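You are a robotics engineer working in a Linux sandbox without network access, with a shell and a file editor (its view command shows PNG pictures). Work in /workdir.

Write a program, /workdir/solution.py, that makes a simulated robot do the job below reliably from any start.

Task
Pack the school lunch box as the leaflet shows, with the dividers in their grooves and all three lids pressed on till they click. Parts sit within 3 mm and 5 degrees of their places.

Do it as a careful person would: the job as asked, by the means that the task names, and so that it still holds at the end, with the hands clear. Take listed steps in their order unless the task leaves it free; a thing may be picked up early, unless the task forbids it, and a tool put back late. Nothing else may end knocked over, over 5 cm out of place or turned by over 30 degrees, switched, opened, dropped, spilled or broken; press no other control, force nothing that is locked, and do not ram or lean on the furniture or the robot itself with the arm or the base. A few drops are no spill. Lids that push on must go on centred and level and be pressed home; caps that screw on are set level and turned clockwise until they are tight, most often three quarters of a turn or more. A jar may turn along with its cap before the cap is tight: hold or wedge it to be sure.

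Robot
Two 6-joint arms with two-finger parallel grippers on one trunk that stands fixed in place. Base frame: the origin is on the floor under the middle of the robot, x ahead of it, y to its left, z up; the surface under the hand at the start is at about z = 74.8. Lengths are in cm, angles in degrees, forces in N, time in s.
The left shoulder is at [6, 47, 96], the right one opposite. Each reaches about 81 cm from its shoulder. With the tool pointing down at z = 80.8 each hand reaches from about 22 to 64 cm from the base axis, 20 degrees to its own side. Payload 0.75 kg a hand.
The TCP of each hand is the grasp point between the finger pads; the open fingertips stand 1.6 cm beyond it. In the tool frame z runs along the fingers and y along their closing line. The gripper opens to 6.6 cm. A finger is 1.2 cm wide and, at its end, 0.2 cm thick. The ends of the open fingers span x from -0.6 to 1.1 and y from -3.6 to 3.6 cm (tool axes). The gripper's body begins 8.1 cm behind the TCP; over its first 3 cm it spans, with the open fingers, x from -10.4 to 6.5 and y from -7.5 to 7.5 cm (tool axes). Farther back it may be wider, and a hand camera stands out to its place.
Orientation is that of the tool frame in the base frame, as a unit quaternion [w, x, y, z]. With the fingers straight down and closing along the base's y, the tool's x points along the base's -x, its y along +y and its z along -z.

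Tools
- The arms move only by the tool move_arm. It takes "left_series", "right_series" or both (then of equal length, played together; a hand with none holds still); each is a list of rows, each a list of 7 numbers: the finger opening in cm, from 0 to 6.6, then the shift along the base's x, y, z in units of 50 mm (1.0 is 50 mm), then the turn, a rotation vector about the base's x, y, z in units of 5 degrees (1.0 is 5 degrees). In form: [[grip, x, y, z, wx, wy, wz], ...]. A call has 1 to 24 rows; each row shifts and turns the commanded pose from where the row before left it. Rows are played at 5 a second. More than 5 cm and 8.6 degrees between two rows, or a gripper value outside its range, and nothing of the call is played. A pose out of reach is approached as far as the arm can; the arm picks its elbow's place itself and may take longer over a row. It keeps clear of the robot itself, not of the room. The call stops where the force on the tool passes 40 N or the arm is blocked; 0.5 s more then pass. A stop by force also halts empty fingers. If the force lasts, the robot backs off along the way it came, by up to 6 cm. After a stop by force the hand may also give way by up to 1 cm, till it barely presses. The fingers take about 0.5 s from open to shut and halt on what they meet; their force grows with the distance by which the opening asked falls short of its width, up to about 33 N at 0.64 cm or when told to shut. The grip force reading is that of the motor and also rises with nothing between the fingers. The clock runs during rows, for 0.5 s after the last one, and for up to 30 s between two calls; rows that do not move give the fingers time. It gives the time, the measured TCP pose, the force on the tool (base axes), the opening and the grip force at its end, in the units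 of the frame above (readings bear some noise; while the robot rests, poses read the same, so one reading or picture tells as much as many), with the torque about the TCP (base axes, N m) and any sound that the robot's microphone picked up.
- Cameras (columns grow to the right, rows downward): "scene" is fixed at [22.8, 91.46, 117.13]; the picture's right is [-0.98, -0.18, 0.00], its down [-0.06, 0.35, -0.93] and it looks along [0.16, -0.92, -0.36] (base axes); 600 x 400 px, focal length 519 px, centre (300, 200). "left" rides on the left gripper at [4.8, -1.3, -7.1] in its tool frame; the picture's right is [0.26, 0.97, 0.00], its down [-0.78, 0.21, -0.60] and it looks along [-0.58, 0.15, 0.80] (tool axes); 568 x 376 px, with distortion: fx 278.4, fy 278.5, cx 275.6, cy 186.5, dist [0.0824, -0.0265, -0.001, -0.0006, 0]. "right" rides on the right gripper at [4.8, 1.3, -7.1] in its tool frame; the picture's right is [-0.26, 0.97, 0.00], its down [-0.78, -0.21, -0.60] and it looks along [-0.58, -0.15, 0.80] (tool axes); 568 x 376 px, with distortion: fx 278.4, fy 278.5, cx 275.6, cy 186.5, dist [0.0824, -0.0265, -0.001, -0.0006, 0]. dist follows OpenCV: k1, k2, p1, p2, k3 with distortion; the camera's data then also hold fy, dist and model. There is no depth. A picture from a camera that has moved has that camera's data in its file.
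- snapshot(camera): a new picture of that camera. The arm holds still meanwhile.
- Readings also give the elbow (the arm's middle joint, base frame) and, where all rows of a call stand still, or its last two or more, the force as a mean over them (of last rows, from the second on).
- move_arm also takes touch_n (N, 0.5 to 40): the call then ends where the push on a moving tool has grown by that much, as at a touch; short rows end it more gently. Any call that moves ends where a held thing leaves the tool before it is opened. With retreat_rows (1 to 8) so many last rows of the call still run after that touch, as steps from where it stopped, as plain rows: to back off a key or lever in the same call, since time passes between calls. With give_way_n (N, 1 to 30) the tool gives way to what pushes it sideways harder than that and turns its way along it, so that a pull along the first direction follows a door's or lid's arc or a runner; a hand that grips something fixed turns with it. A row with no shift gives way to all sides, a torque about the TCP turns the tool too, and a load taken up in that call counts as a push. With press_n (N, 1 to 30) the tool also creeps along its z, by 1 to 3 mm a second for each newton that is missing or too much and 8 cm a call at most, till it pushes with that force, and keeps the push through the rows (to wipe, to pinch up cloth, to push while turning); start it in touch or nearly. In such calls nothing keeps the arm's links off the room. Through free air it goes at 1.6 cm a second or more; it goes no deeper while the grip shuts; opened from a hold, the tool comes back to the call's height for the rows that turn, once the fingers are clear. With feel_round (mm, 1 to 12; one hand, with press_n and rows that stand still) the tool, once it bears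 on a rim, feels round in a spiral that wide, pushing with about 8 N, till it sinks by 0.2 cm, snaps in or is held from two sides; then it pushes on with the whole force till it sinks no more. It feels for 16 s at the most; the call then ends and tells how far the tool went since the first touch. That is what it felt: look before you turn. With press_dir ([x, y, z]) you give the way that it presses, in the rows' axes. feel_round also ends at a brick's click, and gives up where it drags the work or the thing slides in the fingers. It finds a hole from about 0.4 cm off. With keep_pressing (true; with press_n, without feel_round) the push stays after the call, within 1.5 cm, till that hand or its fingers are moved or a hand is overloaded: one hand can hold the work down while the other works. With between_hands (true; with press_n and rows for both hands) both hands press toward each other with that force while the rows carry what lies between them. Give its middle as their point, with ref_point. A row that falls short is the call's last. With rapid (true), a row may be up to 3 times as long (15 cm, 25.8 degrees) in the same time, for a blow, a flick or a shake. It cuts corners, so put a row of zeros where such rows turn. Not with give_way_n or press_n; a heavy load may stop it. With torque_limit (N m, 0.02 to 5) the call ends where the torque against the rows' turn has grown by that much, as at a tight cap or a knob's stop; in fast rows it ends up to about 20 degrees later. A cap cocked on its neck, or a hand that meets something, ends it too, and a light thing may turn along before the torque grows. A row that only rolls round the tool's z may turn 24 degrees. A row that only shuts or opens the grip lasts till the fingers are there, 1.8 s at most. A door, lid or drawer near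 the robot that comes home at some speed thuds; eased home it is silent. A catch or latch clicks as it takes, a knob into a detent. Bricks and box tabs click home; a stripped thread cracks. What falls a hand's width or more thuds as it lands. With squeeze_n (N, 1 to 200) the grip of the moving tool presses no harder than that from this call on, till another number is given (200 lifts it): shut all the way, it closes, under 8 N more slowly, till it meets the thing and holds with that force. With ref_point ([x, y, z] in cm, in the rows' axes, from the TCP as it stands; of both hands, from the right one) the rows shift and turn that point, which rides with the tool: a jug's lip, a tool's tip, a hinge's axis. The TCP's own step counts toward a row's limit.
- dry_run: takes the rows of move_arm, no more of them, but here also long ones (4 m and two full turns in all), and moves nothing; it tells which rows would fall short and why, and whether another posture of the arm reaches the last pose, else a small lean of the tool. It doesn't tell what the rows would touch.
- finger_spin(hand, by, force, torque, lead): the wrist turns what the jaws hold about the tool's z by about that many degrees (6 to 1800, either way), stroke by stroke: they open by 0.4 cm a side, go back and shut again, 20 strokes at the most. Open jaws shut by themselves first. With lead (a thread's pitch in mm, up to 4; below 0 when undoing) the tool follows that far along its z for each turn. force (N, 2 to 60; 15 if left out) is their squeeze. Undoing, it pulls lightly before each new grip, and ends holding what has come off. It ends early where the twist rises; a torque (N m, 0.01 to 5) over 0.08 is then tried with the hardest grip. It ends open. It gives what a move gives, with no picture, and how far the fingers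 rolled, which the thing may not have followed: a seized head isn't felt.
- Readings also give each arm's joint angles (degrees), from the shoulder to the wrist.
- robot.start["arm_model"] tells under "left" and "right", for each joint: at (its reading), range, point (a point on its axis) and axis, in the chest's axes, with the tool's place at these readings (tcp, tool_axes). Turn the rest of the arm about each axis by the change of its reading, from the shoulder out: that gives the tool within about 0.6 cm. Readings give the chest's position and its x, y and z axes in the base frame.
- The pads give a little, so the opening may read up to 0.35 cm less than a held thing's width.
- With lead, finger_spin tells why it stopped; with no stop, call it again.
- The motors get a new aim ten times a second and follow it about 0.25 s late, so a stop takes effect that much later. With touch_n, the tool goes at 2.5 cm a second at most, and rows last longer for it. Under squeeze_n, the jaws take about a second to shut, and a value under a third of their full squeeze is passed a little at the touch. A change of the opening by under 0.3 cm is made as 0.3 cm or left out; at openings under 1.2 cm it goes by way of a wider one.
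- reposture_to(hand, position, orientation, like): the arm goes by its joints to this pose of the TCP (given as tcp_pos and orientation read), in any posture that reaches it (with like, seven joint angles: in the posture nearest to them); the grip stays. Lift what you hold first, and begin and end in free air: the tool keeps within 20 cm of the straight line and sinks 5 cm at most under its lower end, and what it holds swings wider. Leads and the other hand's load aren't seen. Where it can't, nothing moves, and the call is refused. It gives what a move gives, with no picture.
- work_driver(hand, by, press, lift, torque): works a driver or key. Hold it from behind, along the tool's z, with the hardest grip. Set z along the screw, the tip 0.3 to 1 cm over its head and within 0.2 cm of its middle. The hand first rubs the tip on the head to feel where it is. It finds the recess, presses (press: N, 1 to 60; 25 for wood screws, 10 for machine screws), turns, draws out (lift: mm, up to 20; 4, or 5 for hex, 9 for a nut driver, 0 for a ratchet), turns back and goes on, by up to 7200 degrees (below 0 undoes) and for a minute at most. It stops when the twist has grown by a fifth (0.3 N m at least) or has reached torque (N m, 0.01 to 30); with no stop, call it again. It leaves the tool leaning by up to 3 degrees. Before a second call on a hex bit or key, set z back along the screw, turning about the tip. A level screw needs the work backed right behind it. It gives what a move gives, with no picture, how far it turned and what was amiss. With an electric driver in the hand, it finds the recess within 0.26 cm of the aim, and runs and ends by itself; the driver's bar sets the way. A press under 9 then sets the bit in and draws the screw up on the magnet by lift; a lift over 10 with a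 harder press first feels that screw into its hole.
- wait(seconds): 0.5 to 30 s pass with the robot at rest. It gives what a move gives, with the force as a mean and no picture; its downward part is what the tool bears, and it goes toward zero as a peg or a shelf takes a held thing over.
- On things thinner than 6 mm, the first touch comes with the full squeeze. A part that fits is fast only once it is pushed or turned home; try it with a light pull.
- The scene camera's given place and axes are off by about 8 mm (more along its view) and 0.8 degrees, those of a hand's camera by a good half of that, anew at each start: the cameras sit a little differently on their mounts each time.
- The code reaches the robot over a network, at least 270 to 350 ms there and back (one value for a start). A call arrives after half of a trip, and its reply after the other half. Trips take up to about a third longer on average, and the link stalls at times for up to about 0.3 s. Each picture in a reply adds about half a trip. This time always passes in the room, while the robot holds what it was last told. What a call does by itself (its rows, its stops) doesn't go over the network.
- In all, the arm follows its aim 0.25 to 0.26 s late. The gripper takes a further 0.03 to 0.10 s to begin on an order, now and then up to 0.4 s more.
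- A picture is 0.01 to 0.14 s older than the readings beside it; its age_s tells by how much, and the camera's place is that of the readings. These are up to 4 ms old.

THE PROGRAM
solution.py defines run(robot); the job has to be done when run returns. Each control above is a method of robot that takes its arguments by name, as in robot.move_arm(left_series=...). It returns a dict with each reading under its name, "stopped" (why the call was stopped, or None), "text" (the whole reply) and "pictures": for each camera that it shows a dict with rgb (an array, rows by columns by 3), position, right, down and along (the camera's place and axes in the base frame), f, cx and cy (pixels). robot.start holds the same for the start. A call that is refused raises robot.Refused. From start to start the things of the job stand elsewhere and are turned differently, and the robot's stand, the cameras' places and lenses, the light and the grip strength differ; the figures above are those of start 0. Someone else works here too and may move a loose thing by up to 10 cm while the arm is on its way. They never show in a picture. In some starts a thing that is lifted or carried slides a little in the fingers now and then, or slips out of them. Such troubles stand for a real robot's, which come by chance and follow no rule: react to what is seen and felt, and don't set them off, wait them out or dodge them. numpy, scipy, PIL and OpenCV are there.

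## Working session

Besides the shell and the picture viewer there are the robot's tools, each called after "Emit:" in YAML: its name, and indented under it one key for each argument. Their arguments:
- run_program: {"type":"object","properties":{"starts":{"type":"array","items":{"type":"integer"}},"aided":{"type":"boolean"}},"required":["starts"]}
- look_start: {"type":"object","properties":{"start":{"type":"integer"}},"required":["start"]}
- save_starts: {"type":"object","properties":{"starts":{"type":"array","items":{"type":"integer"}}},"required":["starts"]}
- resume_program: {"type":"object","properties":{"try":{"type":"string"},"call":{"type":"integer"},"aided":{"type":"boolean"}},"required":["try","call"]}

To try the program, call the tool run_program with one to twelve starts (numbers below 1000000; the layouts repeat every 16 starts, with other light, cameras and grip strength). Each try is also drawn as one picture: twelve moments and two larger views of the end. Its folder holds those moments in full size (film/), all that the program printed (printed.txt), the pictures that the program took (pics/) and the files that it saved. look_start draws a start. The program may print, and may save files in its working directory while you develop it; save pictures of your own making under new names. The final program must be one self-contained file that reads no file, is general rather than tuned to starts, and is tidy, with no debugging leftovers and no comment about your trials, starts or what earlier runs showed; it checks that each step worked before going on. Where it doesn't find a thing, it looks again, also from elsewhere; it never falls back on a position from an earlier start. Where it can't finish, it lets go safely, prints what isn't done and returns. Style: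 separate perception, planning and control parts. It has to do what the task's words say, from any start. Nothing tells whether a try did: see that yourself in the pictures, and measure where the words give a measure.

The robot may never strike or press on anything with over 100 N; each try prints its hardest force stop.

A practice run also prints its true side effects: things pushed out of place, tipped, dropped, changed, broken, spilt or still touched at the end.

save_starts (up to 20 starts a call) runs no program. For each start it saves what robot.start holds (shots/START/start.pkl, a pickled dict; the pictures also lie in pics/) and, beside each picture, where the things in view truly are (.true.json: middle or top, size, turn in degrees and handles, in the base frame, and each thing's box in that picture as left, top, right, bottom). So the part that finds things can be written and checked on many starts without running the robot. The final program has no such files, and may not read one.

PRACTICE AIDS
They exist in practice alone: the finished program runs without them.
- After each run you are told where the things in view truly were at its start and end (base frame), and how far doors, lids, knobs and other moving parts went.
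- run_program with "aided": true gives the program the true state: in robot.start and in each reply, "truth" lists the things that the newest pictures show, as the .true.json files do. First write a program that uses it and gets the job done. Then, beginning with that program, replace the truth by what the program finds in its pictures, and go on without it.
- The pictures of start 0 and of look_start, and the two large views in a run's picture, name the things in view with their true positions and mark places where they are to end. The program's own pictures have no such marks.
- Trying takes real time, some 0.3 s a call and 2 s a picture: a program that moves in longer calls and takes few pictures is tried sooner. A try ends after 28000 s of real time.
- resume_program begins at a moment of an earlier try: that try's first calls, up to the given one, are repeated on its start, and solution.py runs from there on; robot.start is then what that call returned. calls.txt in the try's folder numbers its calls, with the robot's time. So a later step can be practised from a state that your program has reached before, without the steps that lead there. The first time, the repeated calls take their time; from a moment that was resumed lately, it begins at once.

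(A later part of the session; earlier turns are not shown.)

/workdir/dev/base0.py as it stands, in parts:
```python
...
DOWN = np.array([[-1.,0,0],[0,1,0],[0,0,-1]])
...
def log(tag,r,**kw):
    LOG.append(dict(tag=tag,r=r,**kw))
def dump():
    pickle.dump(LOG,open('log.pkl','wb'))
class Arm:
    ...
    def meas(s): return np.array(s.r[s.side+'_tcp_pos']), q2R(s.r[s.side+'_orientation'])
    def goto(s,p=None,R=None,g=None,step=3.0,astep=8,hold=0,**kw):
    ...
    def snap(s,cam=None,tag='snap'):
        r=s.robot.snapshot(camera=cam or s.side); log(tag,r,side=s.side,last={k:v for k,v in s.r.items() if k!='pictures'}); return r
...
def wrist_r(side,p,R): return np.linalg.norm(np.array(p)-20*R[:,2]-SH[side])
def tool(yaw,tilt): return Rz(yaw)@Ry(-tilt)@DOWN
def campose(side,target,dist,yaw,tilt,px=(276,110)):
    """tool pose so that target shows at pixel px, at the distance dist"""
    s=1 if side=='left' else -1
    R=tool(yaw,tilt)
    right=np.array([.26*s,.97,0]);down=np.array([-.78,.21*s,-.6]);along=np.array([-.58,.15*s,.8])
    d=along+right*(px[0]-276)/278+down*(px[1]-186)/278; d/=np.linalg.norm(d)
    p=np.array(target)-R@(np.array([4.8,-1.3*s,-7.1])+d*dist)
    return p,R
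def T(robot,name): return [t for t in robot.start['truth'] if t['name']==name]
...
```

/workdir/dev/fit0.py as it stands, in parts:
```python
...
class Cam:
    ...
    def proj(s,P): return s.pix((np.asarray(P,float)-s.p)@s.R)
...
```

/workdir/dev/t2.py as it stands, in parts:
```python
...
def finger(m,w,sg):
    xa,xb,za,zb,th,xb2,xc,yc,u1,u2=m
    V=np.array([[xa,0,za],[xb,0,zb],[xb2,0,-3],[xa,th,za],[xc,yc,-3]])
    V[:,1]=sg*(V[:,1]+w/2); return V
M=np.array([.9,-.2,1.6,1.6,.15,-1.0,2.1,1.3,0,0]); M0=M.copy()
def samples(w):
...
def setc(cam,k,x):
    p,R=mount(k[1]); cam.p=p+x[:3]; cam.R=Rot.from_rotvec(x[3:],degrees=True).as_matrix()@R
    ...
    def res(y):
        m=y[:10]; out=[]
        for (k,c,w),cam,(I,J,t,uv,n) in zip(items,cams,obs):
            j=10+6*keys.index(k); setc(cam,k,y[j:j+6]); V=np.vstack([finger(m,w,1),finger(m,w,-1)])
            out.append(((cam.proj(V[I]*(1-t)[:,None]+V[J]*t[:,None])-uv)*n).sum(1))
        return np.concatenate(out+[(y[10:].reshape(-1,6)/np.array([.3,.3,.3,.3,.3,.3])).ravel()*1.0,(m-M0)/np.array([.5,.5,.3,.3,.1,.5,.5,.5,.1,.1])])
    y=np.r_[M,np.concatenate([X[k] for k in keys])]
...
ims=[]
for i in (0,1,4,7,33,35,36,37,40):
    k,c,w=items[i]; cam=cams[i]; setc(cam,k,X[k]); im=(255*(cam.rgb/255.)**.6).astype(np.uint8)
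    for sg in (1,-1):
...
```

View /workdir/view/a.png

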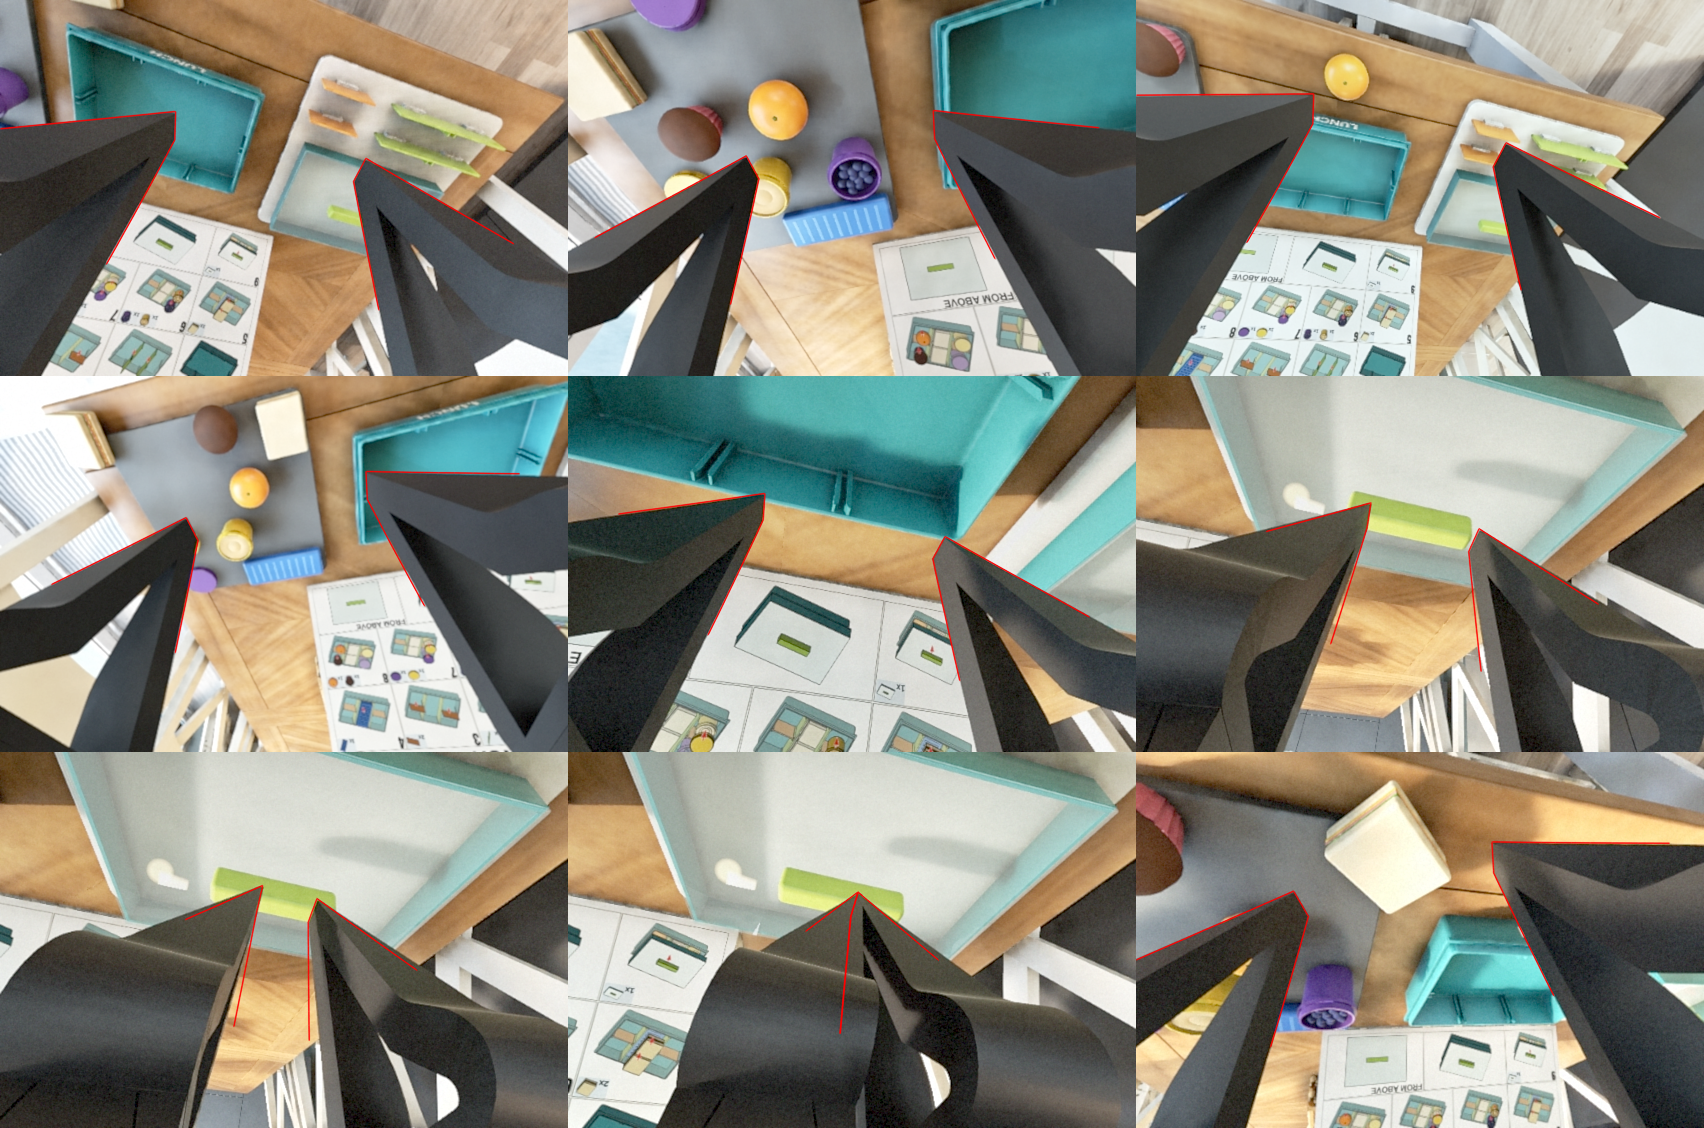

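```bash
cd /workdir; python3 - <<'EOF'
s=open('dev/t2.py').read()
s=s.replace("[xa,0,za],[xb,0,zb],[xb2,0,-3]","[xa,u2,za],[xb,u2,zb],[xb2,u1,-3]").replace("2.1,1.3,0,0])","2.1,1.5,0.3,0])").replace(".5,.5,.5,.1,.1])",".5,.5,.5,.5,.2])")
s=s.replace("(y[10:].reshape(-1,6)/","(y[10:].reshape(-1,6)*1/")
s=s.replace("ims=[]\nfor i in (0,1","for i,((k,c,w),cam,(I,J,t,uv,n)) in enumerate(zip(items,cams,obs)):\n    setc(cam,k,X[k]); V=np.vstack([finger(M,w,1),finger(M,w,-1)]); e=((cam.proj(V[I]*(1-t)[:,None]+V[J]*t[:,None])-uv)*n).sum(1)\n    if i>28: print(i,k,w,len(e),np.median(np.abs(e)).round(2),np.percentile(np.abs(e),90).round(2))\nims=[]\nfor i in (0,1")
open('dev/t2.py','w').write(s)
EOF
python3 dev/t2.py -1
```

```text
30 3413 [ 0.92 -0.1   1.9   1.83  0.23 -1.52  1.99  2.    0.38  0.01] 0.3909041235509336
25 3477 [ 0.94 -0.12  1.63  1.63  0.04 -1.56  1.86  2.06  0.38  0.03] 0.2428583034486751
15 3443 [ 0.94 -0.12  1.65  1.65  0.04 -1.58  1.88  2.01  0.39  0.03] 0.20555516192816015
10 3420 [ 0.94 -0.11  1.64  1.64  0.05 -1.58  1.89  2.01  0.38  0.02] 0.17267529705733115
6 3389 [ 0.95 -0.09  1.61  1.61  0.06 -1.58  1.9   1.97  0.38  0.01] 0.14653966997020512
4 3346 [ 0.95 -0.07  1.6   1.6   0.07 -1.57  1.92  1.95  0.38  0.01] 0.12939921369134152
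3 3317 [ 0.96 -0.07  1.59  1.6   0.07 -1.57  1.91  1.96  0.38  0.  ] 0.118830345757659
[ 0.13  0.12 -0.07 -0.01  0.01 -0.09] [0.36 0.25 0.44 0.18 0.15 0.23] [-0.07 -0.11  0.06 -0.08 -0.02 -0.04] [0.3  0.29 0.65 0.28 0.15 0.46]
[[ 0.32  0.21 -0.03  0.16  0.09 -0.04]
 [ 0.24  0.12 -0.18  0.03  0.11 -0.14]
 [ 0.47 -0.34 -0.39  0.3   0.29  0.3 ]
 [-0.56  0.47  0.04  0.58 -0.03 -0.24]
 [-0.2   0.16 -0.26 -0.21  0.14 -0.03]
 [ 0.2   0.12 -0.3  -0.46  0.03  0.07]
 [-0.23 -0.29  0.31  0.32 -0.31 -0.05]
 [ 0.06 -0.12 -0.87 -0.18  0.03  0.  ]]
29 (14, 'right') 6.61 56 0.48 1.69
30 (15, 'left') 6.61 83 0.06 0.21
31 (15, 'right') 6.61 83 0.09 0.28
32 (1, 'left') 6.61 84 0.09 0.3
33 (1, 'left') 6.61 83 0.09 0.19
34 (1, 'left') 6.61 84 0.1 0.2
35 (1, 'left') 3.99 80 0.16 0.68
36 (1, 'left') 2.01 75 0.21 0.86
37 (1, 'left') 0.0 32 1.06 1.27
38 (1, 'right') 6.61 53 0.21 0.57
39 (1, 'right') 6.61 83 0.16 0.32
40 (1, 'right') 6.61 45 0.25 0.59
41 (1, 'right') 3.99 30 0.65 1.4
42 (1, 'right') 2.01 70 0.38 1.89
43 (1, 'right') 0.0 32 0.85 1.05
```

```bash
cd /workdir; cat > dev/kin0.py <<'EOF'
import numpy as np
from scipy.spatial.transform import Rotation as Rot
def rv(w): return Rot.from_rotvec(np.asarray(w,float),degrees=True).as_matrix()
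def vr(R): return Rot.from_matrix(R).as_rotvec(degrees=True)
def q2R(q): return Rot.from_quat([q[1],q[2],q[3],q[0]]).as_matrix()
LU,LF,LT,BEND=30.594,30.0,19.99,11.31
def Ax(a): return rv([a,0,0])
def Ay(a): return rv([0,a,0])
def Az(a): return rv([0,0,a])
SH={'left':np.array([6,47,96.]),'right':np.array([6,-47,96.])}
def own(side,q7):
    s=-1 if side=='left' else 1
    return np.array([s*q7[0],q7[1],q7[3],s*q7[4],q7[5],s*q7[6]])
def fk(side,q):
    R=Az(q[0]); e=SH[side]+R@Ay(q[1]+BEND)@[0,0,LU]; R=R@Ay(q[1]+q[2]); w=e+R@[0,0,LF]
    R=R@Az(q[3])@Ay(q[4])@Az(q[5]); return w+R@[0,0,LT],R
def ik(side,p,R):
    w=p-R[:,2]*LT-SH[side]; d=np.linalg.norm(w); az=np.degrees(np.arctan2(w[1],w[0]))
    c=np.clip((d*d-LU**2-LF**2)/(2*LU*LF),-1,1); b=np.arccos(c)
    up=np.degrees(np.arctan2(np.hypot(w[0],w[1]),w[2])-np.arctan2(LF*np.sin(b),LU+LF*c))
    q1,q2=up-BEND,np.degrees(b)+BEND
    M=(Az(az)@Ay(q1+q2)).T@R
    return np.array([az,q1,q2,*np.degrees([np.arctan2(M[1,2],M[0,2]),np.arccos(np.clip(M[2,2],-1,1)),np.arctan2(M[2,1],-M[2,0])])])
EOF
python3 -c "
import sys,pickle; sys.path.insert(0,'dev')
from kin0 import *
np.set_printoptions(precision=2,suppress=True,linewidth=200,sign=' ')
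L=[l for l in pickle.load(open('runs/004_start1/log.pkl','rb')) if l['tag']=='move']
prev={}
for l in L:
    s=l['side'];r=l['r'];q=own(s,r[s+'_joint angles']);p,R=fk(s,q)
    qm=ik(s,np.array(r[s+'_tcp_pos']),q2R(r[s+'_orientation'])); qc=ik(s,l['p'],l['R'])
    print(s[0],p-r[s+'_tcp_pos'],vr(R@q2R(r[s+'_orientation']).T),'d',np.round(qc-prev.get(s,qc)).astype(int),'e',qm-qc); prev[s]=qc
"
```

```text
r [ 0.02  0.01 -0.03] [-0.01  0.12  0.1 ] d [ 0  0  0  0  0  0] e [-0.15  1.15 -1.14  0.35  0.59 -0.05]
l [-0.02 -0.03 -0.06] [-0.02  0.01 -0.12] d [ 0  0  0  0  0  0] e [ 0.1  -0.44  0.93  0.3  -0.41  0.33]
l [ 0.04 -0.02 -0.06] [-0.    0.03  0.02] d [  1   1   9   0 -10   2] e [-0.13 -0.39  0.05 -0.04 -0.01 -0.04]
l [ 0.03 -0.02 -0.06] [-0.03  0.06 -0.05] d [-10 -19  35  15 -31 -13] e [ 0.26  1.57  0.07 -0.41  0.02  0.2 ]
l [ 0.03  0.02 -0.07] [ 0.06  0.2   0.02] d [  8   4 -10  -8  12  56] e [ 0.16 -0.8   1.29 -0.71 -0.59  0.27]
l [ 0.04 -0.02 -0.02] [ 0.08  0.01 -0.09] d [ 3  2 -3  0  1 48] e [ 0.27 -0.19  0.26 -1.06  0.78  0.1 ]
l [ 0.05 -0.01 -0.02] [-0.02  0.09  0.04] d [  2   9  -2   7 -15 -91] e [ 0.15 -1.09  2.09 -0.35 -0.83  0.66]
l [ 0.01 -0.02 -0.05] [-0.    0.03  0.01] d [ -2  -4   9 -16  15   4] e [ 0.14  1.54  0.43  0.25 -0.84 -0.2 ]
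l [ 0.06 -0.05 -0.01] [ 0.03  0.    0.06] d [-14 -18  30  26 -32 -28] e [ 0.08  1.    0.38  0.06  0.06  0.02]
l [ 0.05 -0.01 -0.04] [ 0.05  0.02 -0.09] d [ 23  18 -33 -21  32  36] e [-0.16 -1.07  1.98  0.06 -1.4  -0.21]
l [ 0.04 -0.07 -0.02] [-0.04 -0.14 -0.04] d [-16  12 -22  -3  -6  75] e [ 0.44  0.16  0.22 -0.97  0.81  0.11]
l [ 0.05  0.01 -0.02] [ 0.04  0.07 -0.06] d [ 24 -43  51   8  -1 -68] e [-0.09  0.87  0.15 -0.51 -0.7   0.55]
l [ 0.07 -0.    0.01] [ 0.   -0.02  0.  ] d [22 10  6  1 -1 22] e [ 0.03 -1.25  0.26 -0.82  0.02  0.07]
l [ 0.05  0.03 -0.02] [ 0.05 -0.05 -0.01] d [  3 -12  13  -1 -16  93] e [ 0.22  1.43 -1.04 -0.76  2.36  0.35]
l [ 0.04 -0.02  0.01] [ 0.03  0.07 -0.11] d [ -1 -24  24  -3 -20 -89] e [ 1.45 -0.5   0.05 -2.8   1.1   3.6 ]
l [ 0.04  0.03 -0.02] [-0.01  0.03 -0.09] d [-23  39 -42  -2  37 -22] e [ 0.25 -1.57  1.71 -0.12 -0.71  0.45]
l [ 0.02  0.02 -0.03] [ 0.09  0.11 -0.02] d [-15 -27  35  26 -38 -33] e [ 0.08 -0.01 -0.02 -0.61  0.67  0.18]
l [ 0.07 -0.04  0.02] [-0.08 -0.09 -0.1 ] d [ 13  14 -20 -21  21 119] e [ 0.61 -0.71  0.08 -1.64  1.54  1.07]
l [ 0.03 -0.02 -0.01] [ 0.01  0.05 -0.06] d [ 14  11 -28   0  17 -76] e [ 0.16 -0.79  0.82 -0.6  -0.08  0.7 ]
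l [ 0.07  0.01 -0.04] [ 0.1   0.03 -0.04] d [ -1  -8  27   4 -39  -4] e [ 0.62  0.91 -0.29 -1.63  0.96  1.97]
l [ 0.09  0.01  0.01] [ 0.09 -0.02 -0.01] d [ 0  0  0  0  0  0] e [ 0.52  0.65  0.35 -1.44  0.13  1.72]
l [ 0.03 -0.03 -0.07] [ 0.    0.07 -0.  ] d [ 0  0  0  0  0  0] e [ 0.44  0.62  0.35 -1.18  0.19  1.44]
l [ 0.07 -0.01 -0.  ] [ 0.07  0.09 -0.07] d [ 0  0  0  0  0  0] e [ 0.43  0.53  0.5  -1.14  0.01  1.39]
l [ 0.05  0.01 -0.04] [ 0.    0.06  0.03] d [-16 -14 -11  -4  45 -13] e [ 0.52  0.53  0.83 -0.18 -0.32  0.45]
r [ 0.02  0.   -0.05] [-0.06  0.16 -0.03] d [ 16  38 -19  -5 -33 -11] e [-0.55 -1.07  1.37  1.18 -0.07 -0.78]
r [ 0.06  0.01 -0.05] [-0.08 -0.07  0.03] d [ -9 -12  20   2  -9 -10] e [-0.19  1.27 -0.24  1.55  0.51 -1.25]
r [ 0.01  0.04 -0.02] [ 0.02 -0.07  0.05] d [-12  -6  14   5  -8 -15] e [-0.3   0.96 -0.43  1.94  1.19 -1.79]
r [ 0.07  0.03  0.01] [-0.02 -0.05 -0.05] d [ 11  26 -46  -4  20  13] e [-0.51 -1.11  1.83  1.25 -0.72 -1.33]
r [ 0.04  0.09  0.04] [ 0.06 -0.06  0.02] d [ 18 -38  59  -8 -20  24] e [-0.75  0.4  -0.43  1.41  0.7  -1.95]
r [ 0.1   0.03  0.04] [ 0.12 -0.03  0.04] d [ -6  14 -20   3   5  -9] e [-0.08 -1.25  1.15  0.78 -0.29 -0.87]
r [ 0.06  0.04 -0.03] [-0.01 -0.01  0.  ] d [17  5 -6 -5  4 20] e [-0.45 -1.25  1.29  0.58 -0.63 -0.92]
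r [ 0.05  0.02 -0.07] [-0.06 -0.07  0.14] d [ 0  0  0  0  0  0] e [-0.38 -1.07  0.83  0.56 -0.08 -0.77]
r [ 0.04  0.04 -0.01] [ 0.01  0.03  0.06] d [ 0  0  0  0  0  0] e [-0.35 -1.02  0.78  0.5  -0.25 -0.72]
r [ 0.07  0.04  0.  ] [ 0.06 -0.03  0.04] d [ 0  0  0  0  0  0] e [-0.33 -0.89  0.65  0.47  0.03 -0.67]
```

```bash
cd /workdir; cat dev/base0.py dev/kin0.py > solution.py; cat >> solution.py <<'EOF'
np.set_printoptions(precision=2,suppress=True,linewidth=200,sign=' ')
def run(robot):
    A=Arm(robot,'left'); s='left'
    def mv(p,R,n=1,hold=0,tag=''):
        d=p-A.p; w=vr(R@A.R.T)
        A.r=robot.move_arm(left_series=[[6.6,*map(float,d/n/5),*map(float,w/n/5)]]*n+[[6.6,0,0,0,0,0,0]]*hold); A.p,A.R=p,R
        rep(tag)
    def rep(tag):
        mp,mR=A.meas(); print(tag,A.r['t'],'cmd',A.p-P0,'at',mp-P0,vr(mR@R0.T),'eq',ik(s,mp,mR)-ik(s,A.p,A.R),'F',A.r['left_ft_force'])
    P0=np.array([40,10,86.]);R0=tool(0,15)
    A.goto(P0+[0,0,8],R0); A.goto(P0,R0); rep('0')
    print(ik(s,P0,R0))
    for i in range(2): A.r=robot.wait(seconds=2); rep('wait')
    for i in range(2): mv(A.p,A.R,hold=4,tag='zero')
    for ax in range(3):
        for sg in (1,-1,-1,1):
            for i in range(3): mv(A.p+np.eye(3)[ax]*.25*sg,A.R,tag='step')
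    for k in range(3):
        mv(P0+np.random.randn(3)*2+[0,0,2],R0,n=3,tag='away'); mv(P0,R0,n=3,tag='back')
        for i in range(5):
            mp,mR=A.meas(); mv(A.p+(P0-mp),R0@mR.T@A.R,tag='corr')
EOF
```

```text
(no output)
```

Emit:
run_program:
  starts: [0]

```text
start 0: the program ran to its end; ended at 76 s after 63 calls; force stops 0; side effects: none; picture: runs/005_start0/film.png
truly, at the start (base frame, cm): teal lunch box middle [46.2, 3.8, 77.1], turned -90.0 degrees; long divider middle [34.7, 38.8, 78.0], turned 0.0 degrees; short divider middle [34.4, 24.6, 78.0], turned 0.0 degrees; long divider middle [39.0, 38.8, 78.0], turned 0.0 degrees; short divider middle [38.7, 24.6, 78.0], turned 0.0 degrees; freezer block middle [57.5, -20.4, 76.8], turned 0.0 degrees; sandwich quarter middle [33.2, -6.5, 76.2], turned 9.0 degrees; sandwich quarter middle [35.2, -36.7, 77.4], turned -90.0 degrees; purple snack pot middle [49.0, -16.4, 78.5], turned -90.0 degrees; yellow snack pot middle [49.0, -26.2, 78.5], turned -90.0 degrees; satsuma middle [41.6, -21.9, 78.0], turned -90.0 degrees; chocolate muffin middle [41.6, -30.5, 78.3], turned -90.0 degrees; purple pot lid middle [31.0, -27.2, 76.4], turned 133.0 degrees; yellow pot lid middle [49.0, -36.0, 76.6], turned -90.0 degrees; lunch box lid middle [51.4, 33.8, 78.5], turned -90.0 degrees; grey snack board middle [46.2, -26.2, 75.4], turned -90.0 degrees
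truly, at the end (base frame, cm): teal lunch box middle [51.3, 1.5, 77.1], turned -90.0 degrees; long divider middle [34.7, 38.8, 78.0], turned 0.0 degrees; short divider middle [34.4, 24.6, 78.0], turned 0.0 degrees; long divider middle [39.0, 38.8, 78.0], turned 0.0 degrees; short divider middle [38.7, 24.6, 78.0], turned 0.0 degrees; freezer block middle [57.5, -20.4, 76.8], turned 0.0 degrees; sandwich quarter middle [33.2, -6.5, 76.2], turned 9.0 degrees; sandwich quarter middle [35.2, -36.7, 77.4], turned -90.0 degrees; purple snack pot middle [49.0, -16.4, 78.5], turned -90.0 degrees; yellow snack pot middle [49.0, -26.2, 78.5], turned -90.0 degrees; satsuma middle [41.6, -21.9, 78.0], turned -90.0 degrees; chocolate muffin middle [41.6, -30.5, 78.3], turned -90.0 degrees; purple pot lid middle [31.0, -27.2, 76.4], turned 133.0 degrees; yellow pot lid middle [49.0, -36.0, 76.6], turned -90.0 degrees; lunch box lid middle [51.4, 33.8, 78.5], turned -90.0 degrees; grey snack board middle [46.2, -26.2, 75.4], turned -90.0 degrees
29] F [-11.2, 13.0, 0.6]
corr 56.1 cmd [ 0.46 -0.27  0.02] at [ 0.07  0.09 -0.09] [ 0.24  0.07 -0.08] eq [-0.09 -0.99  2.01  0.2  -1.29 -0.09] F [-9.7, 12.9, -1.2]
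corr 57.1 cmd [ 0.39 -0.36  0.11] at [ 0.08  0.05 -0.07] [ 0.23  0.07  0.03] eq [-0.01 -0.79  1.79  0.25 -1.06 -0.02] F [-10.0, 12.4, -0.7]
corr 58.2 cmd [ 0.31 -0.41  0.18] at [ 0.05 -0.02 -0.07] [-0.01  0.18  0.11] eq [ 0.08 -0.59  1.55  0.05 -0.93  0.08] F [-1.1, 0.1, 2.1]
corr 59.2 cmd [ 0.26 -0.39  0.25] at [ 0.05 -0.02 -0.08] [-0.01  0.18  0.11] eq [ 0.16 -0.38  1.32 -0.15 -0.83  0.17] F [1.9, -1.6, 0.6]
away 60.9 cmd [-0.9  -3.28  2.47] at [-1.14 -2.85  2.48] [-0.23 -0.17 -0.03] eq [ 0.05 -1.1   1.93  0.15 -1.1  -0.23] F [-10.2, 16.3, -0.5]
back 62.3 cmd [ 0.  0.  0.] at [-0.58  0.25 -1.11] [ 0.91  0.75  0.12] eq [-0.37  0.7   1.03  0.13 -0.43 -0.66] F [10.7, -14.0, -1.7]
corr 63.4 cmd [ 0.58 -0.25  1.11] at [-0.17  0.4  -0.83] [ 0.64  0.75 -0.49] eq [-0.12  1.1   1.94 -0.14 -0.94  0.12] F [-0.9, 0.5, -8.9]
corr 64.4 cmd [ 0.75 -0.65  1.94] at [ 0.11  0.1  -0.03] [-0.14 -0.06  0.21] eq [ 0.07  0.96  2.2  -0.16 -1.21  0.03] F [0.0, 1.9, -9.0]
corr 65.4 cmd [ 0.64 -0.75  1.97] at [ 0.03 -0.07  0.11] [-0.26 -0.06  0.2 ] eq [ 0.08  0.88  2.12 -0.25 -1.25 -0.14] F [0.3, 1.7, -8.3]
corr 66.5 cmd [ 0.61 -0.68  1.86] at [ 0.08 -0.14  0.35] [-0.11 -0.06 -0.01] eq [ 0.06  0.79  1.54 -0.36 -0.73  0.02] F [-1.4, 4.5, -6.6]
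corr 67.7 cmd [ 0.53 -0.54  1.51] at [ 0.16 -0.19  0.39] [-0.34 -0.4  -0.04] eq [ 0.03  0.64  1.08 -0.25 -0.62  0.01] F [9.6, -12.9, -1.6]
away 69.1 cmd [ 0.9   3.03  3.43] at [ 0.61  3.04  2.17] [ 0.63  0.64 -0.38] eq [-0.21  1.1   0.73  0.04 -0.95 -0.05] F [11.0, -13.7, -4.5]
back 70.6 cmd [ 0.  0.  0.] at [-0.25  0.6   0.3 ] [ 0.03  0.18 -0.23] eq [ 0.28 -1.3   1.59 -0.2  -0.28  0.56] F [-9.1, 13.4, 1.8]
corr 71.6 cmd [ 0.25 -0.6  -0.3 ] at [ 0.02  0.   -0.09] [-0.1  -0.06 -0.13] eq [ 0.31 -1.29  1.8  -0.18 -0.64  0.62] F [-9.4, 13.3, 2.1]
corr 72.7 cmd [ 0.23 -0.6  -0.21] at [ 0.05 -0.21 -0.04] [-0.39 -0.29  0.3 ] eq [ 0.18 -1.14  1.68 -0.03 -1.04  0.02] F [-9.9, 14.3, 0.6]
corr 73.9 cmd [ 0.18 -0.39 -0.17] at [-0.11 -0.09  0.01] [ 0.24  0.18 -0.08] eq [ 0.01 -0.99  1.35 -0.1  -0.56  0.08] F [-7.9, 8.7, 2.1]
corr 75.0 cmd [ 0.29 -0.3  -0.18] at [-0.03 -0.04  0.03] [ 0.24  0.18 -0.08] eq [-0.04 -0.84  0.99 -0.19 -0.06  0.27] F [-4.9, 4.9, 3.5]
corr 76.1 cmd [ 0.32 -0.26 -0.21] at [ 0.12 -0.16 -0.09] [-0.33 -0.29 -0.16] eq [-0.05 -0.66  0.93 -0.09 -0.63  0.25] F [4.0, -7.1, 4.1]
```

```bash
cd /workdir; head -c 9000 runs/$(ls runs | tail -1)/printed.txt
```

```text
left t 1.9 cmd [ 40.  10.  94.] err [-0.15  0.18  0.54] [-0.89 -0.17 -0.23] F [2.4, -2.7, 6.4] g 6.61 None []
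left t 3.3 cmd [ 40.  10.  86.] err [-0.2   0.24  0.55] [-0.89 -0.4  -0.23] F [2.9, -2.8, 6.2] g 6.61 None []
0 3.3 cmd [ 0.  0.  0.] at [-0.2   0.24  0.55] [-0.89 -0.4  -0.23] eq [ 0.1  -1.56  1.63 -0.16 -1.09  0.17] F [2.9, -2.8, 6.2]
[-52.08  30.01  87.1   14.54  54.43 -59.69]
wait 6.1 cmd [ 0.  0.  0.] at [-0.26  0.26  0.4 ] [-0.77 -0.29 -0.33] eq [ 0.07 -1.44  1.72 -0.17 -1.14  0.23] F [2.5, -0.3, 6.0]
wait 9.0 cmd [ 0.  0.  0.] at [-0.28  0.28  0.32] [-0.65 -0.29 -0.32] eq [ 0.03 -1.37  1.76 -0.07 -1.15  0.13] F [1.1, 1.2, 4.9]
zero 10.8 cmd [ 0.  0.  0.] at [-0.3   0.28  0.27] [-0.65 -0.17 -0.32] eq [ 0.05 -1.31  1.75 -0.19 -1.14  0.21] F [0.2, 0.3, 3.8]
zero 12.7 cmd [ 0.  0.  0.] at [-0.34  0.3   0.25] [-0.54 -0.17 -0.3 ] eq [-0.   -1.31  1.79 -0.1  -1.07  0.11] F [-0.7, 1.4, 3.6]
step 13.7 cmd [ 0.25  0.    0.  ] at [-0.27  0.33  0.15] [-0.44 -0.17 -0.17] eq [-0.19 -1.39  2.15  0.06 -1.19 -0.31] F [-10.6, 12.6, -0.1]
step 14.8 cmd [ 0.5  0.   0. ] at [-0.07  0.35  0.1 ] [-0.44 -0.17 -0.17] eq [-0.21 -1.43  2.34  0.09 -1.32 -0.39] F [-11.1, 13.5, 0.2]
step 15.8 cmd [ 0.75  0.    0.  ] at [ 0.21  0.28  0.06] [-0.44 -0.17 -0.17] eq [-0.23 -1.28  2.16  0.08 -1.29 -0.4 ] F [-10.5, 12.3, 0.5]
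step 17.0 cmd [ 0.5  0.   0. ] at [ 0.24  0.27  0.07] [-0.44 -0.29 -0.17] eq [-0.01 -1.    1.67  0.13 -1.19 -0.17] F [-7.9, 9.6, 1.4]
step 18.0 cmd [ 0.25  0.    0.  ] at [ 0.19  0.22  0.05] [-0.44 -0.29 -0.17] eq [ 0.14 -0.7   1.19  0.07 -1.05  0.05] F [3.2, -4.7, 3.3]
step 19.1 cmd [ 0.  0.  0.] at [-0.07  0.31 -0.16] [-0.2   0.05 -0.26] eq [ 0.25 -0.46  1.13 -0.14 -0.91  0.38] F [5.3, -5.8, 1.7]
step 20.2 cmd [-0.25  0.    0.  ] at [-0.39  0.37 -0.4 ] [ 0.14  0.18 -0.21] eq [ 0.18 -0.2   1.17  0.01 -0.82  0.21] F [6.8, -7.4, 2.5]
step 21.2 cmd [-0.5  0.   0. ] at [-0.78  0.39 -0.63] [ 0.37  0.41 -0.18] eq [ 0.07  0.01  1.26 -0.02 -0.78  0.09] F [8.7, -10.0, -1.4]
step 22.3 cmd [-0.75  0.    0.  ] at [-1.    0.36 -0.75] [ 0.5   0.52 -0.28] eq [ 0.09  0.27  1.05 -0.08 -0.68  0.26] F [9.3, -11.7, 0.2]
step 23.4 cmd [-0.5  0.   0. ] at [-1.01  0.36 -0.75] [ 0.5   0.52 -0.28] eq [-0.17  0.01  1.52 -0.   -0.82 -0.07] F [-0.9, 1.6, -1.8]
step 24.4 cmd [-0.25  0.    0.  ] at [-0.87  0.41 -0.69] [ 0.5   0.52 -0.28] eq [-0.23 -0.23  1.81  0.02 -0.85 -0.16] F [-6.3, 7.4, -2.3]
step 25.4 cmd [ 0.  0.  0.] at [-0.54  0.35 -0.46] [ 0.16  0.18 -0.33] eq [-0.22 -0.54  1.91  0.13 -1.12 -0.21] F [-6.8, 7.8, -3.1]
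step 26.5 cmd [ 0.    0.25  0.  ] at [-0.38  0.46 -0.42] [ 0.14  0.18 -0.21] eq [-0.17 -0.21  1.25  0.08 -0.8  -0.18] F [4.5, -6.4, 1.7]
step 27.7 cmd [ 0.   0.5  0. ] at [-0.34  0.66 -0.54] [ 0.24  0.3  -0.08] eq [-0.17  0.1   0.94  0.04 -0.63 -0.25] F [6.8, -10.9, 0.7]
step 28.8 cmd [ 0.    0.75  0.  ] at [-0.35  0.9  -0.76] [ 0.47  0.41 -0.05] eq [-0.21  0.44  0.79  0.11 -0.57 -0.34] F [7.8, -11.2, -0.7]
step 29.8 cmd [ 0.   0.5  0. ] at [-0.37  1.01 -0.83] [ 0.6   0.52 -0.15] eq [ 0.06  0.09  1.55  0.08 -0.87 -0.02] F [0.3, 1.4, -2.9]
step 30.8 cmd [ 0.    0.25  0.  ] at [-0.3   0.84 -0.71] [ 0.37  0.3  -0.18] eq [ 0.17 -0.23  1.89  0.16 -1.22  0.01] F [-5.4, 8.0, -3.1]
step 31.9 cmd [ 0.  0.  0.] at [-0.31  0.53 -0.42] [ 0.16  0.18 -0.33] eq [ 0.14 -0.58  1.89  0.07 -1.15  0.19] F [-7.1, 11.6, -3.3]
step 33.0 cmd [ 0.   -0.25  0.  ] at [-0.18  0.21 -0.07] [-0.18 -0.06 -0.37] eq [ 0.22 -0.9   1.73  0.01 -1.13  0.35] F [-10.0, 13.1, -0.6]
step 34.0 cmd [ 0.  -0.5  0. ] at [-0.18  0.02  0.11] [-0.3  -0.29 -0.39] eq [ 0.22 -1.26  2.03  0.17 -1.28  0.25] F [-9.9, 13.8, -0.8]
step 35.1 cmd [ 0.   -0.75  0.  ] at [-0.2  -0.3   0.09] [-0.3  -0.29 -0.39] eq [ 0.15 -1.17  1.93  0.18 -1.24  0.18] F [-9.2, 15.1, 1.2]
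step 36.1 cmd [ 0.  -0.5  0. ] at [-0.2  -0.31  0.09] [-0.41 -0.29 -0.4 ] eq [-0.02 -0.87  1.39  0.09 -1.08  0.1 ] F [0.8, -0.4, 2.3]
step 37.1 cmd [ 0.   -0.25  0.  ] at [-0.3  -0.09 -0.12] [-0.07 -0.06 -0.36] eq [-0.15 -0.52  1.18  0.11 -0.78 -0.02] F [4.0, -8.0, 2.6]
step 38.3 cmd [ 0.  0.  0.] at [-0.24  0.12 -0.29] [ 0.03  0.07 -0.23] eq [-0.11 -0.15  0.88  0.06 -0.67 -0.06] F [5.3, -8.0, 1.6]
step 39.3 cmd [ 0.    0.    0.25] at [-0.25  0.13 -0.31] [ 0.14  0.07 -0.21] eq [-0.14  0.11  0.99  0.2  -0.93 -0.24] F [4.0, -6.1, -1.1]
step 40.4 cmd [ 0.   0.   0.5] at [-0.32  0.21 -0.32] [ 0.26  0.3  -0.2 ] eq [-0.11  0.27  1.22  0.09 -1.11 -0.2 ] F [2.5, -5.0, -3.2]
step 41.4 cmd [ 0.    0.    0.75] at [-0.42  0.36 -0.33] [ 0.6   0.52 -0.15] eq [-0.11  0.41  1.49  0.13 -1.09 -0.27] F [2.2, -3.8, -5.2]
step 42.5 cmd [ 0.   0.   0.5] at [-0.41  0.36 -0.3 ] [ 0.6   0.52 -0.15] eq [-0.1   0.18  1.3   0.06 -0.68 -0.13] F [2.2, -2.0, -2.2]
step 43.6 cmd [ 0.    0.    0.25] at [-0.34  0.26 -0.28] [ 0.37  0.41 -0.18] eq [-0.08  0.02  1.03 -0.04 -0.52  0.  ] F [2.4, -3.2, -0.1]
step 44.7 cmd [ 0.  0.  0.] at [-0.31  0.18 -0.28] [ 0.16  0.18 -0.33] eq [-0.12 -0.24  0.98  0.   -0.54  0.08] F [2.2, -4.5, 1.0]
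step 45.7 cmd [ 0.    0.   -0.25] at [-0.22  0.08 -0.28] [-0.18 -0.06 -0.37] eq [-0.1  -0.46  0.88 -0.01 -0.65  0.13] F [3.7, -4.2, 3.4]
step 46.8 cmd [ 0.   0.  -0.5] at [-0.19  0.05 -0.32] [-0.3  -0.06 -0.39] eq [-0.06 -0.62  0.73 -0.15 -0.45  0.3 ] F [4.5, -5.3, 4.6]
step 47.8 cmd [ 0.    0.   -0.75] at [-0.23  0.09 -0.44] [-0.41 -0.17 -0.4 ] eq [-0.08 -0.92  0.99 -0.1  -0.57  0.25] F [2.7, -5.4, 4.0]
step 48.9 cmd [ 0.   0.  -0.5] at [-0.23  0.11 -0.47] [-0.41 -0.17 -0.4 ] eq [-0.06 -0.69  1.19 -0.02 -0.99  0.13] F [2.7, -4.0, 2.0]
step 49.9 cmd [ 0.    0.   -0.25] at [-0.22  0.11 -0.48] [-0.41 -0.06 -0.4 ] eq [-0.02 -0.42  1.25 -0.09 -1.26  0.15] F [2.3, -2.4, 1.4]
step 51.0 cmd [ 0.  0.  0.] at [-0.31  0.24 -0.51] [ 0.04  0.05 -0.34] eq [-0.09 -0.2   1.44  0.16 -1.19 -0.09] F [1.8, -0.8, -0.8]
away 52.4 cmd [-3.45 -0.71  3.18] at [-3.54 -0.38  1.85] [ 0.74  0.64 -0.36] eq [ 0.21  1.    1.03 -0.04 -1.16  0.34] F [10.5, -15.4, -4.5]
back 53.8 cmd [ 0.  0.  0.] at [-0.55  0.38  0.11] [-0.08 -0.06 -0.24] eq [-0.23 -1.27  2.    0.15 -0.81 -0.24] F [-10.5, 11.1, 2.1]
corr 54.9 cmd [ 0.55 -0.38 -0.11] at [ 0.09 -0.11 -0.13] [-0.34 -0.17 -0.04] eq [-0.19 -1.14  2.1   0.15 -1.42 -0.29] F [-11.2, 13.0, 0.6]
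corr 56.1 cmd [ 0.46 -0.27  0.02] at [ 0.07  0.09 -0.09] [ 0.24  0.07 -0.08] eq [-0.09 -0.99  2.01  0.2  -1.29 -0.09] F [-9.7, 12.9, -1.2]
corr 57.1 cmd [ 0.39 -0.36  0.11] at [ 0.08  0.05 -0.07] [ 0.23  0.07  0.03] eq [-0.01 -0.79  1.79  0.25 -1.06 -0.02] F [-10.0, 12.4, -0.7]
corr 58.2 cmd [ 0.31 -0.41  0.18] at [ 0.05 -0.02 -0.07] [-0.01  0.18  0.11] eq [ 0.08 -0.59  1.55  0.05 -0.93  0.08] F [-1.1, 0.1, 2.1]
corr 59.2 cmd [ 0.26 -0.39  0.25] at [ 0.05 -0.02 -0.08] [-0.01  0.18  0.11] eq [ 0.16 -0.38  1.32 -0.15 -0.83  0.17] F [1.9, -1.6, 0.6]
away 60.9 cmd [-0.9  -3.28  2.47] at [-1.14 -2.85  2.48] [-0.23 -0.17 -0.03] eq [ 0.05 -1.1   1.93  0.15 -1.1  -0.23] F [-10.2, 16.3, -0.5]
back 62.3 cmd [ 0.  0.  0.] at [-0.58  0.25 -1.11] [ 0.91  0.75  0.12] eq [-0.37  0.7   1.03  0.13 -0.43 -0.66] F [10.7, -14.0, -1.7]
corr 63.4 cmd [ 0.58 -0.25  1.11] at [-0.17  0.4  -0.83] [ 0.64  0.75 -0.49] eq [-0.12  1.1   1.94 -0.14 -0.94  0.12] F [-0.9, 0.5, -8.9]
corr 64.4 cmd [ 0.75 -0.65  1.94] at [ 0.11  0.1  -0.03] [-0.14 -0.06  0.21] eq [ 0.07  0.96  2.2  -0.16 -1.21  0.03] F [0.0, 1.9, -9.0]
corr 65.4 cmd [ 0.64 -0.75  1.97] at [ 0.03 -0.07  0.11] [-0.26 -0.06  0.2 ] eq [ 0.08  0.88  2.12 -0.25 -1.25 -0.14] F [0.3, 1.7, -8.3]
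corr 66.5 cmd [ 0.61 -0.68  1.86] at [ 0.08 -0.14  0.35] [-0.11 -0.06 -0.01] eq [ 0.06  0.79  1.54 -0.36 -0.73  0.02] F [-1.4, 4.5, -6.6]
corr 67.7 cmd [ 0.53 -0.54  1.51] at [ 0.16 -0.19  0.39] [-0.34 -0.4  -0.04] eq [ 0.03  0.64  1.08 -0.25 -0.62  0.01] F [9.6, -12.9, -1.6]
away 69.1 cmd [ 0.9   3.03  3.43] at [ 0.61  3.04  2.17] [ 0.63  0.64 -0.38] eq [-0.21  1.1   0.73  0.04 -0.95 -0.05] F [11.0, -13.7, -4.5]
back 70.6 cmd [ 0.  0.  0.] at [-0.25  0.6   0.3 ] [ 0.03  0.18 -0.23] eq [ 0.28 -1.3   1.59 -0.2  -0.28  0.56] F [-9.1, 13.4, 1.8]
corr 71.6 cmd [ 0.25 -0.6  -0.3 ] at [ 0.02  0.   -0.09] [-0.1  -0.06 -0.13] eq [ 0.31 -1.29  1.8  -0.18 -0.64  0.62] F [-9.4, 13.3, 2.1]
corr 72.7 cmd [ 0.23 -0.6  -0.21] at [ 0.05 -0.21 -0.04] [-0.39 -0.29  0.3 ] eq [ 0.18 -1.14  1.68 -0.03 -1.04  0.02] F [-9.9, 14.3, 0.6]
corr 73.9 cmd [ 0.18 -0.39 -0.17] at [-0.11 -0.09  0.01] [ 0.24  0.18 -0.08] eq [ 0.01 -0.99  1.35 -0.1  -0.56  0.08] F [-7.9, 8.7, 2.1]
corr 75.0 cmd [ 0.29 -0.3  -0.18] at [-0.03 -0.04  0.03] [ 0.24  0.18 -0.08] eq [-0.04 -0.84  0.99 -0.19 -0.06  0.27] F [-4.9, 4.9, 3.5]
corr 76.1 cmd [ 0.32 -0.26 -0.21] at [ 0.12 -0.16 -0.09] [-0.33 -0.29 -0.16] eq [-0.05 -0.66  0.93 -0.09 -0.63  0.25] F [4.0, -7.1, 4.1]
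```

```bash
cd /workdir; cat dev/base0.py dev/kin0.py > solution.py; cat >> solution.py <<'EOF'
def run(robot):
    rng=np.random.default_rng(1)
    arms={s:Arm(robot,s) for s in ('left','right')}
    b=np.array(T(robot,'teal lunch box')[0]['centre'])
    for side,other,sg in (('left','right',1),('right','left',-1)):
        arms[other].goto([28,-sg*36,103],DOWN)
        A=arms[side]; n=0
        for k in range(2000):
            yaw=-sg*rng.uniform(-10,100); tilt=rng.uniform(-12,28)
            p,R=campose(side,b+[0,0,1],rng.uniform(24,36),yaw,tilt,(276+rng.uniform(-30,30),rng.uniform(100,150)))
            if wrist_r(side,p,R)>57 or p[2]<86: continue
            A.goto(p,R,step=4.5); r=A.snap(tag='box'); n+=1
            bb=[t for t in r['truth'] if t['name']=='teal lunch box']
            if bb: b=np.array(bb[0]['centre'])
            if n%4==0:
                for d in ([1,1,0],[-1,-1,0]):
                    d=np.array(d)*[1,sg,1]
                    A.goto(p+d*2,rv([0,0,d[0]*8])@R); A.goto(p,R); A.snap(tag='back')
            if n>=12: break
    dump()
EOF
```

```text
(no output)
```

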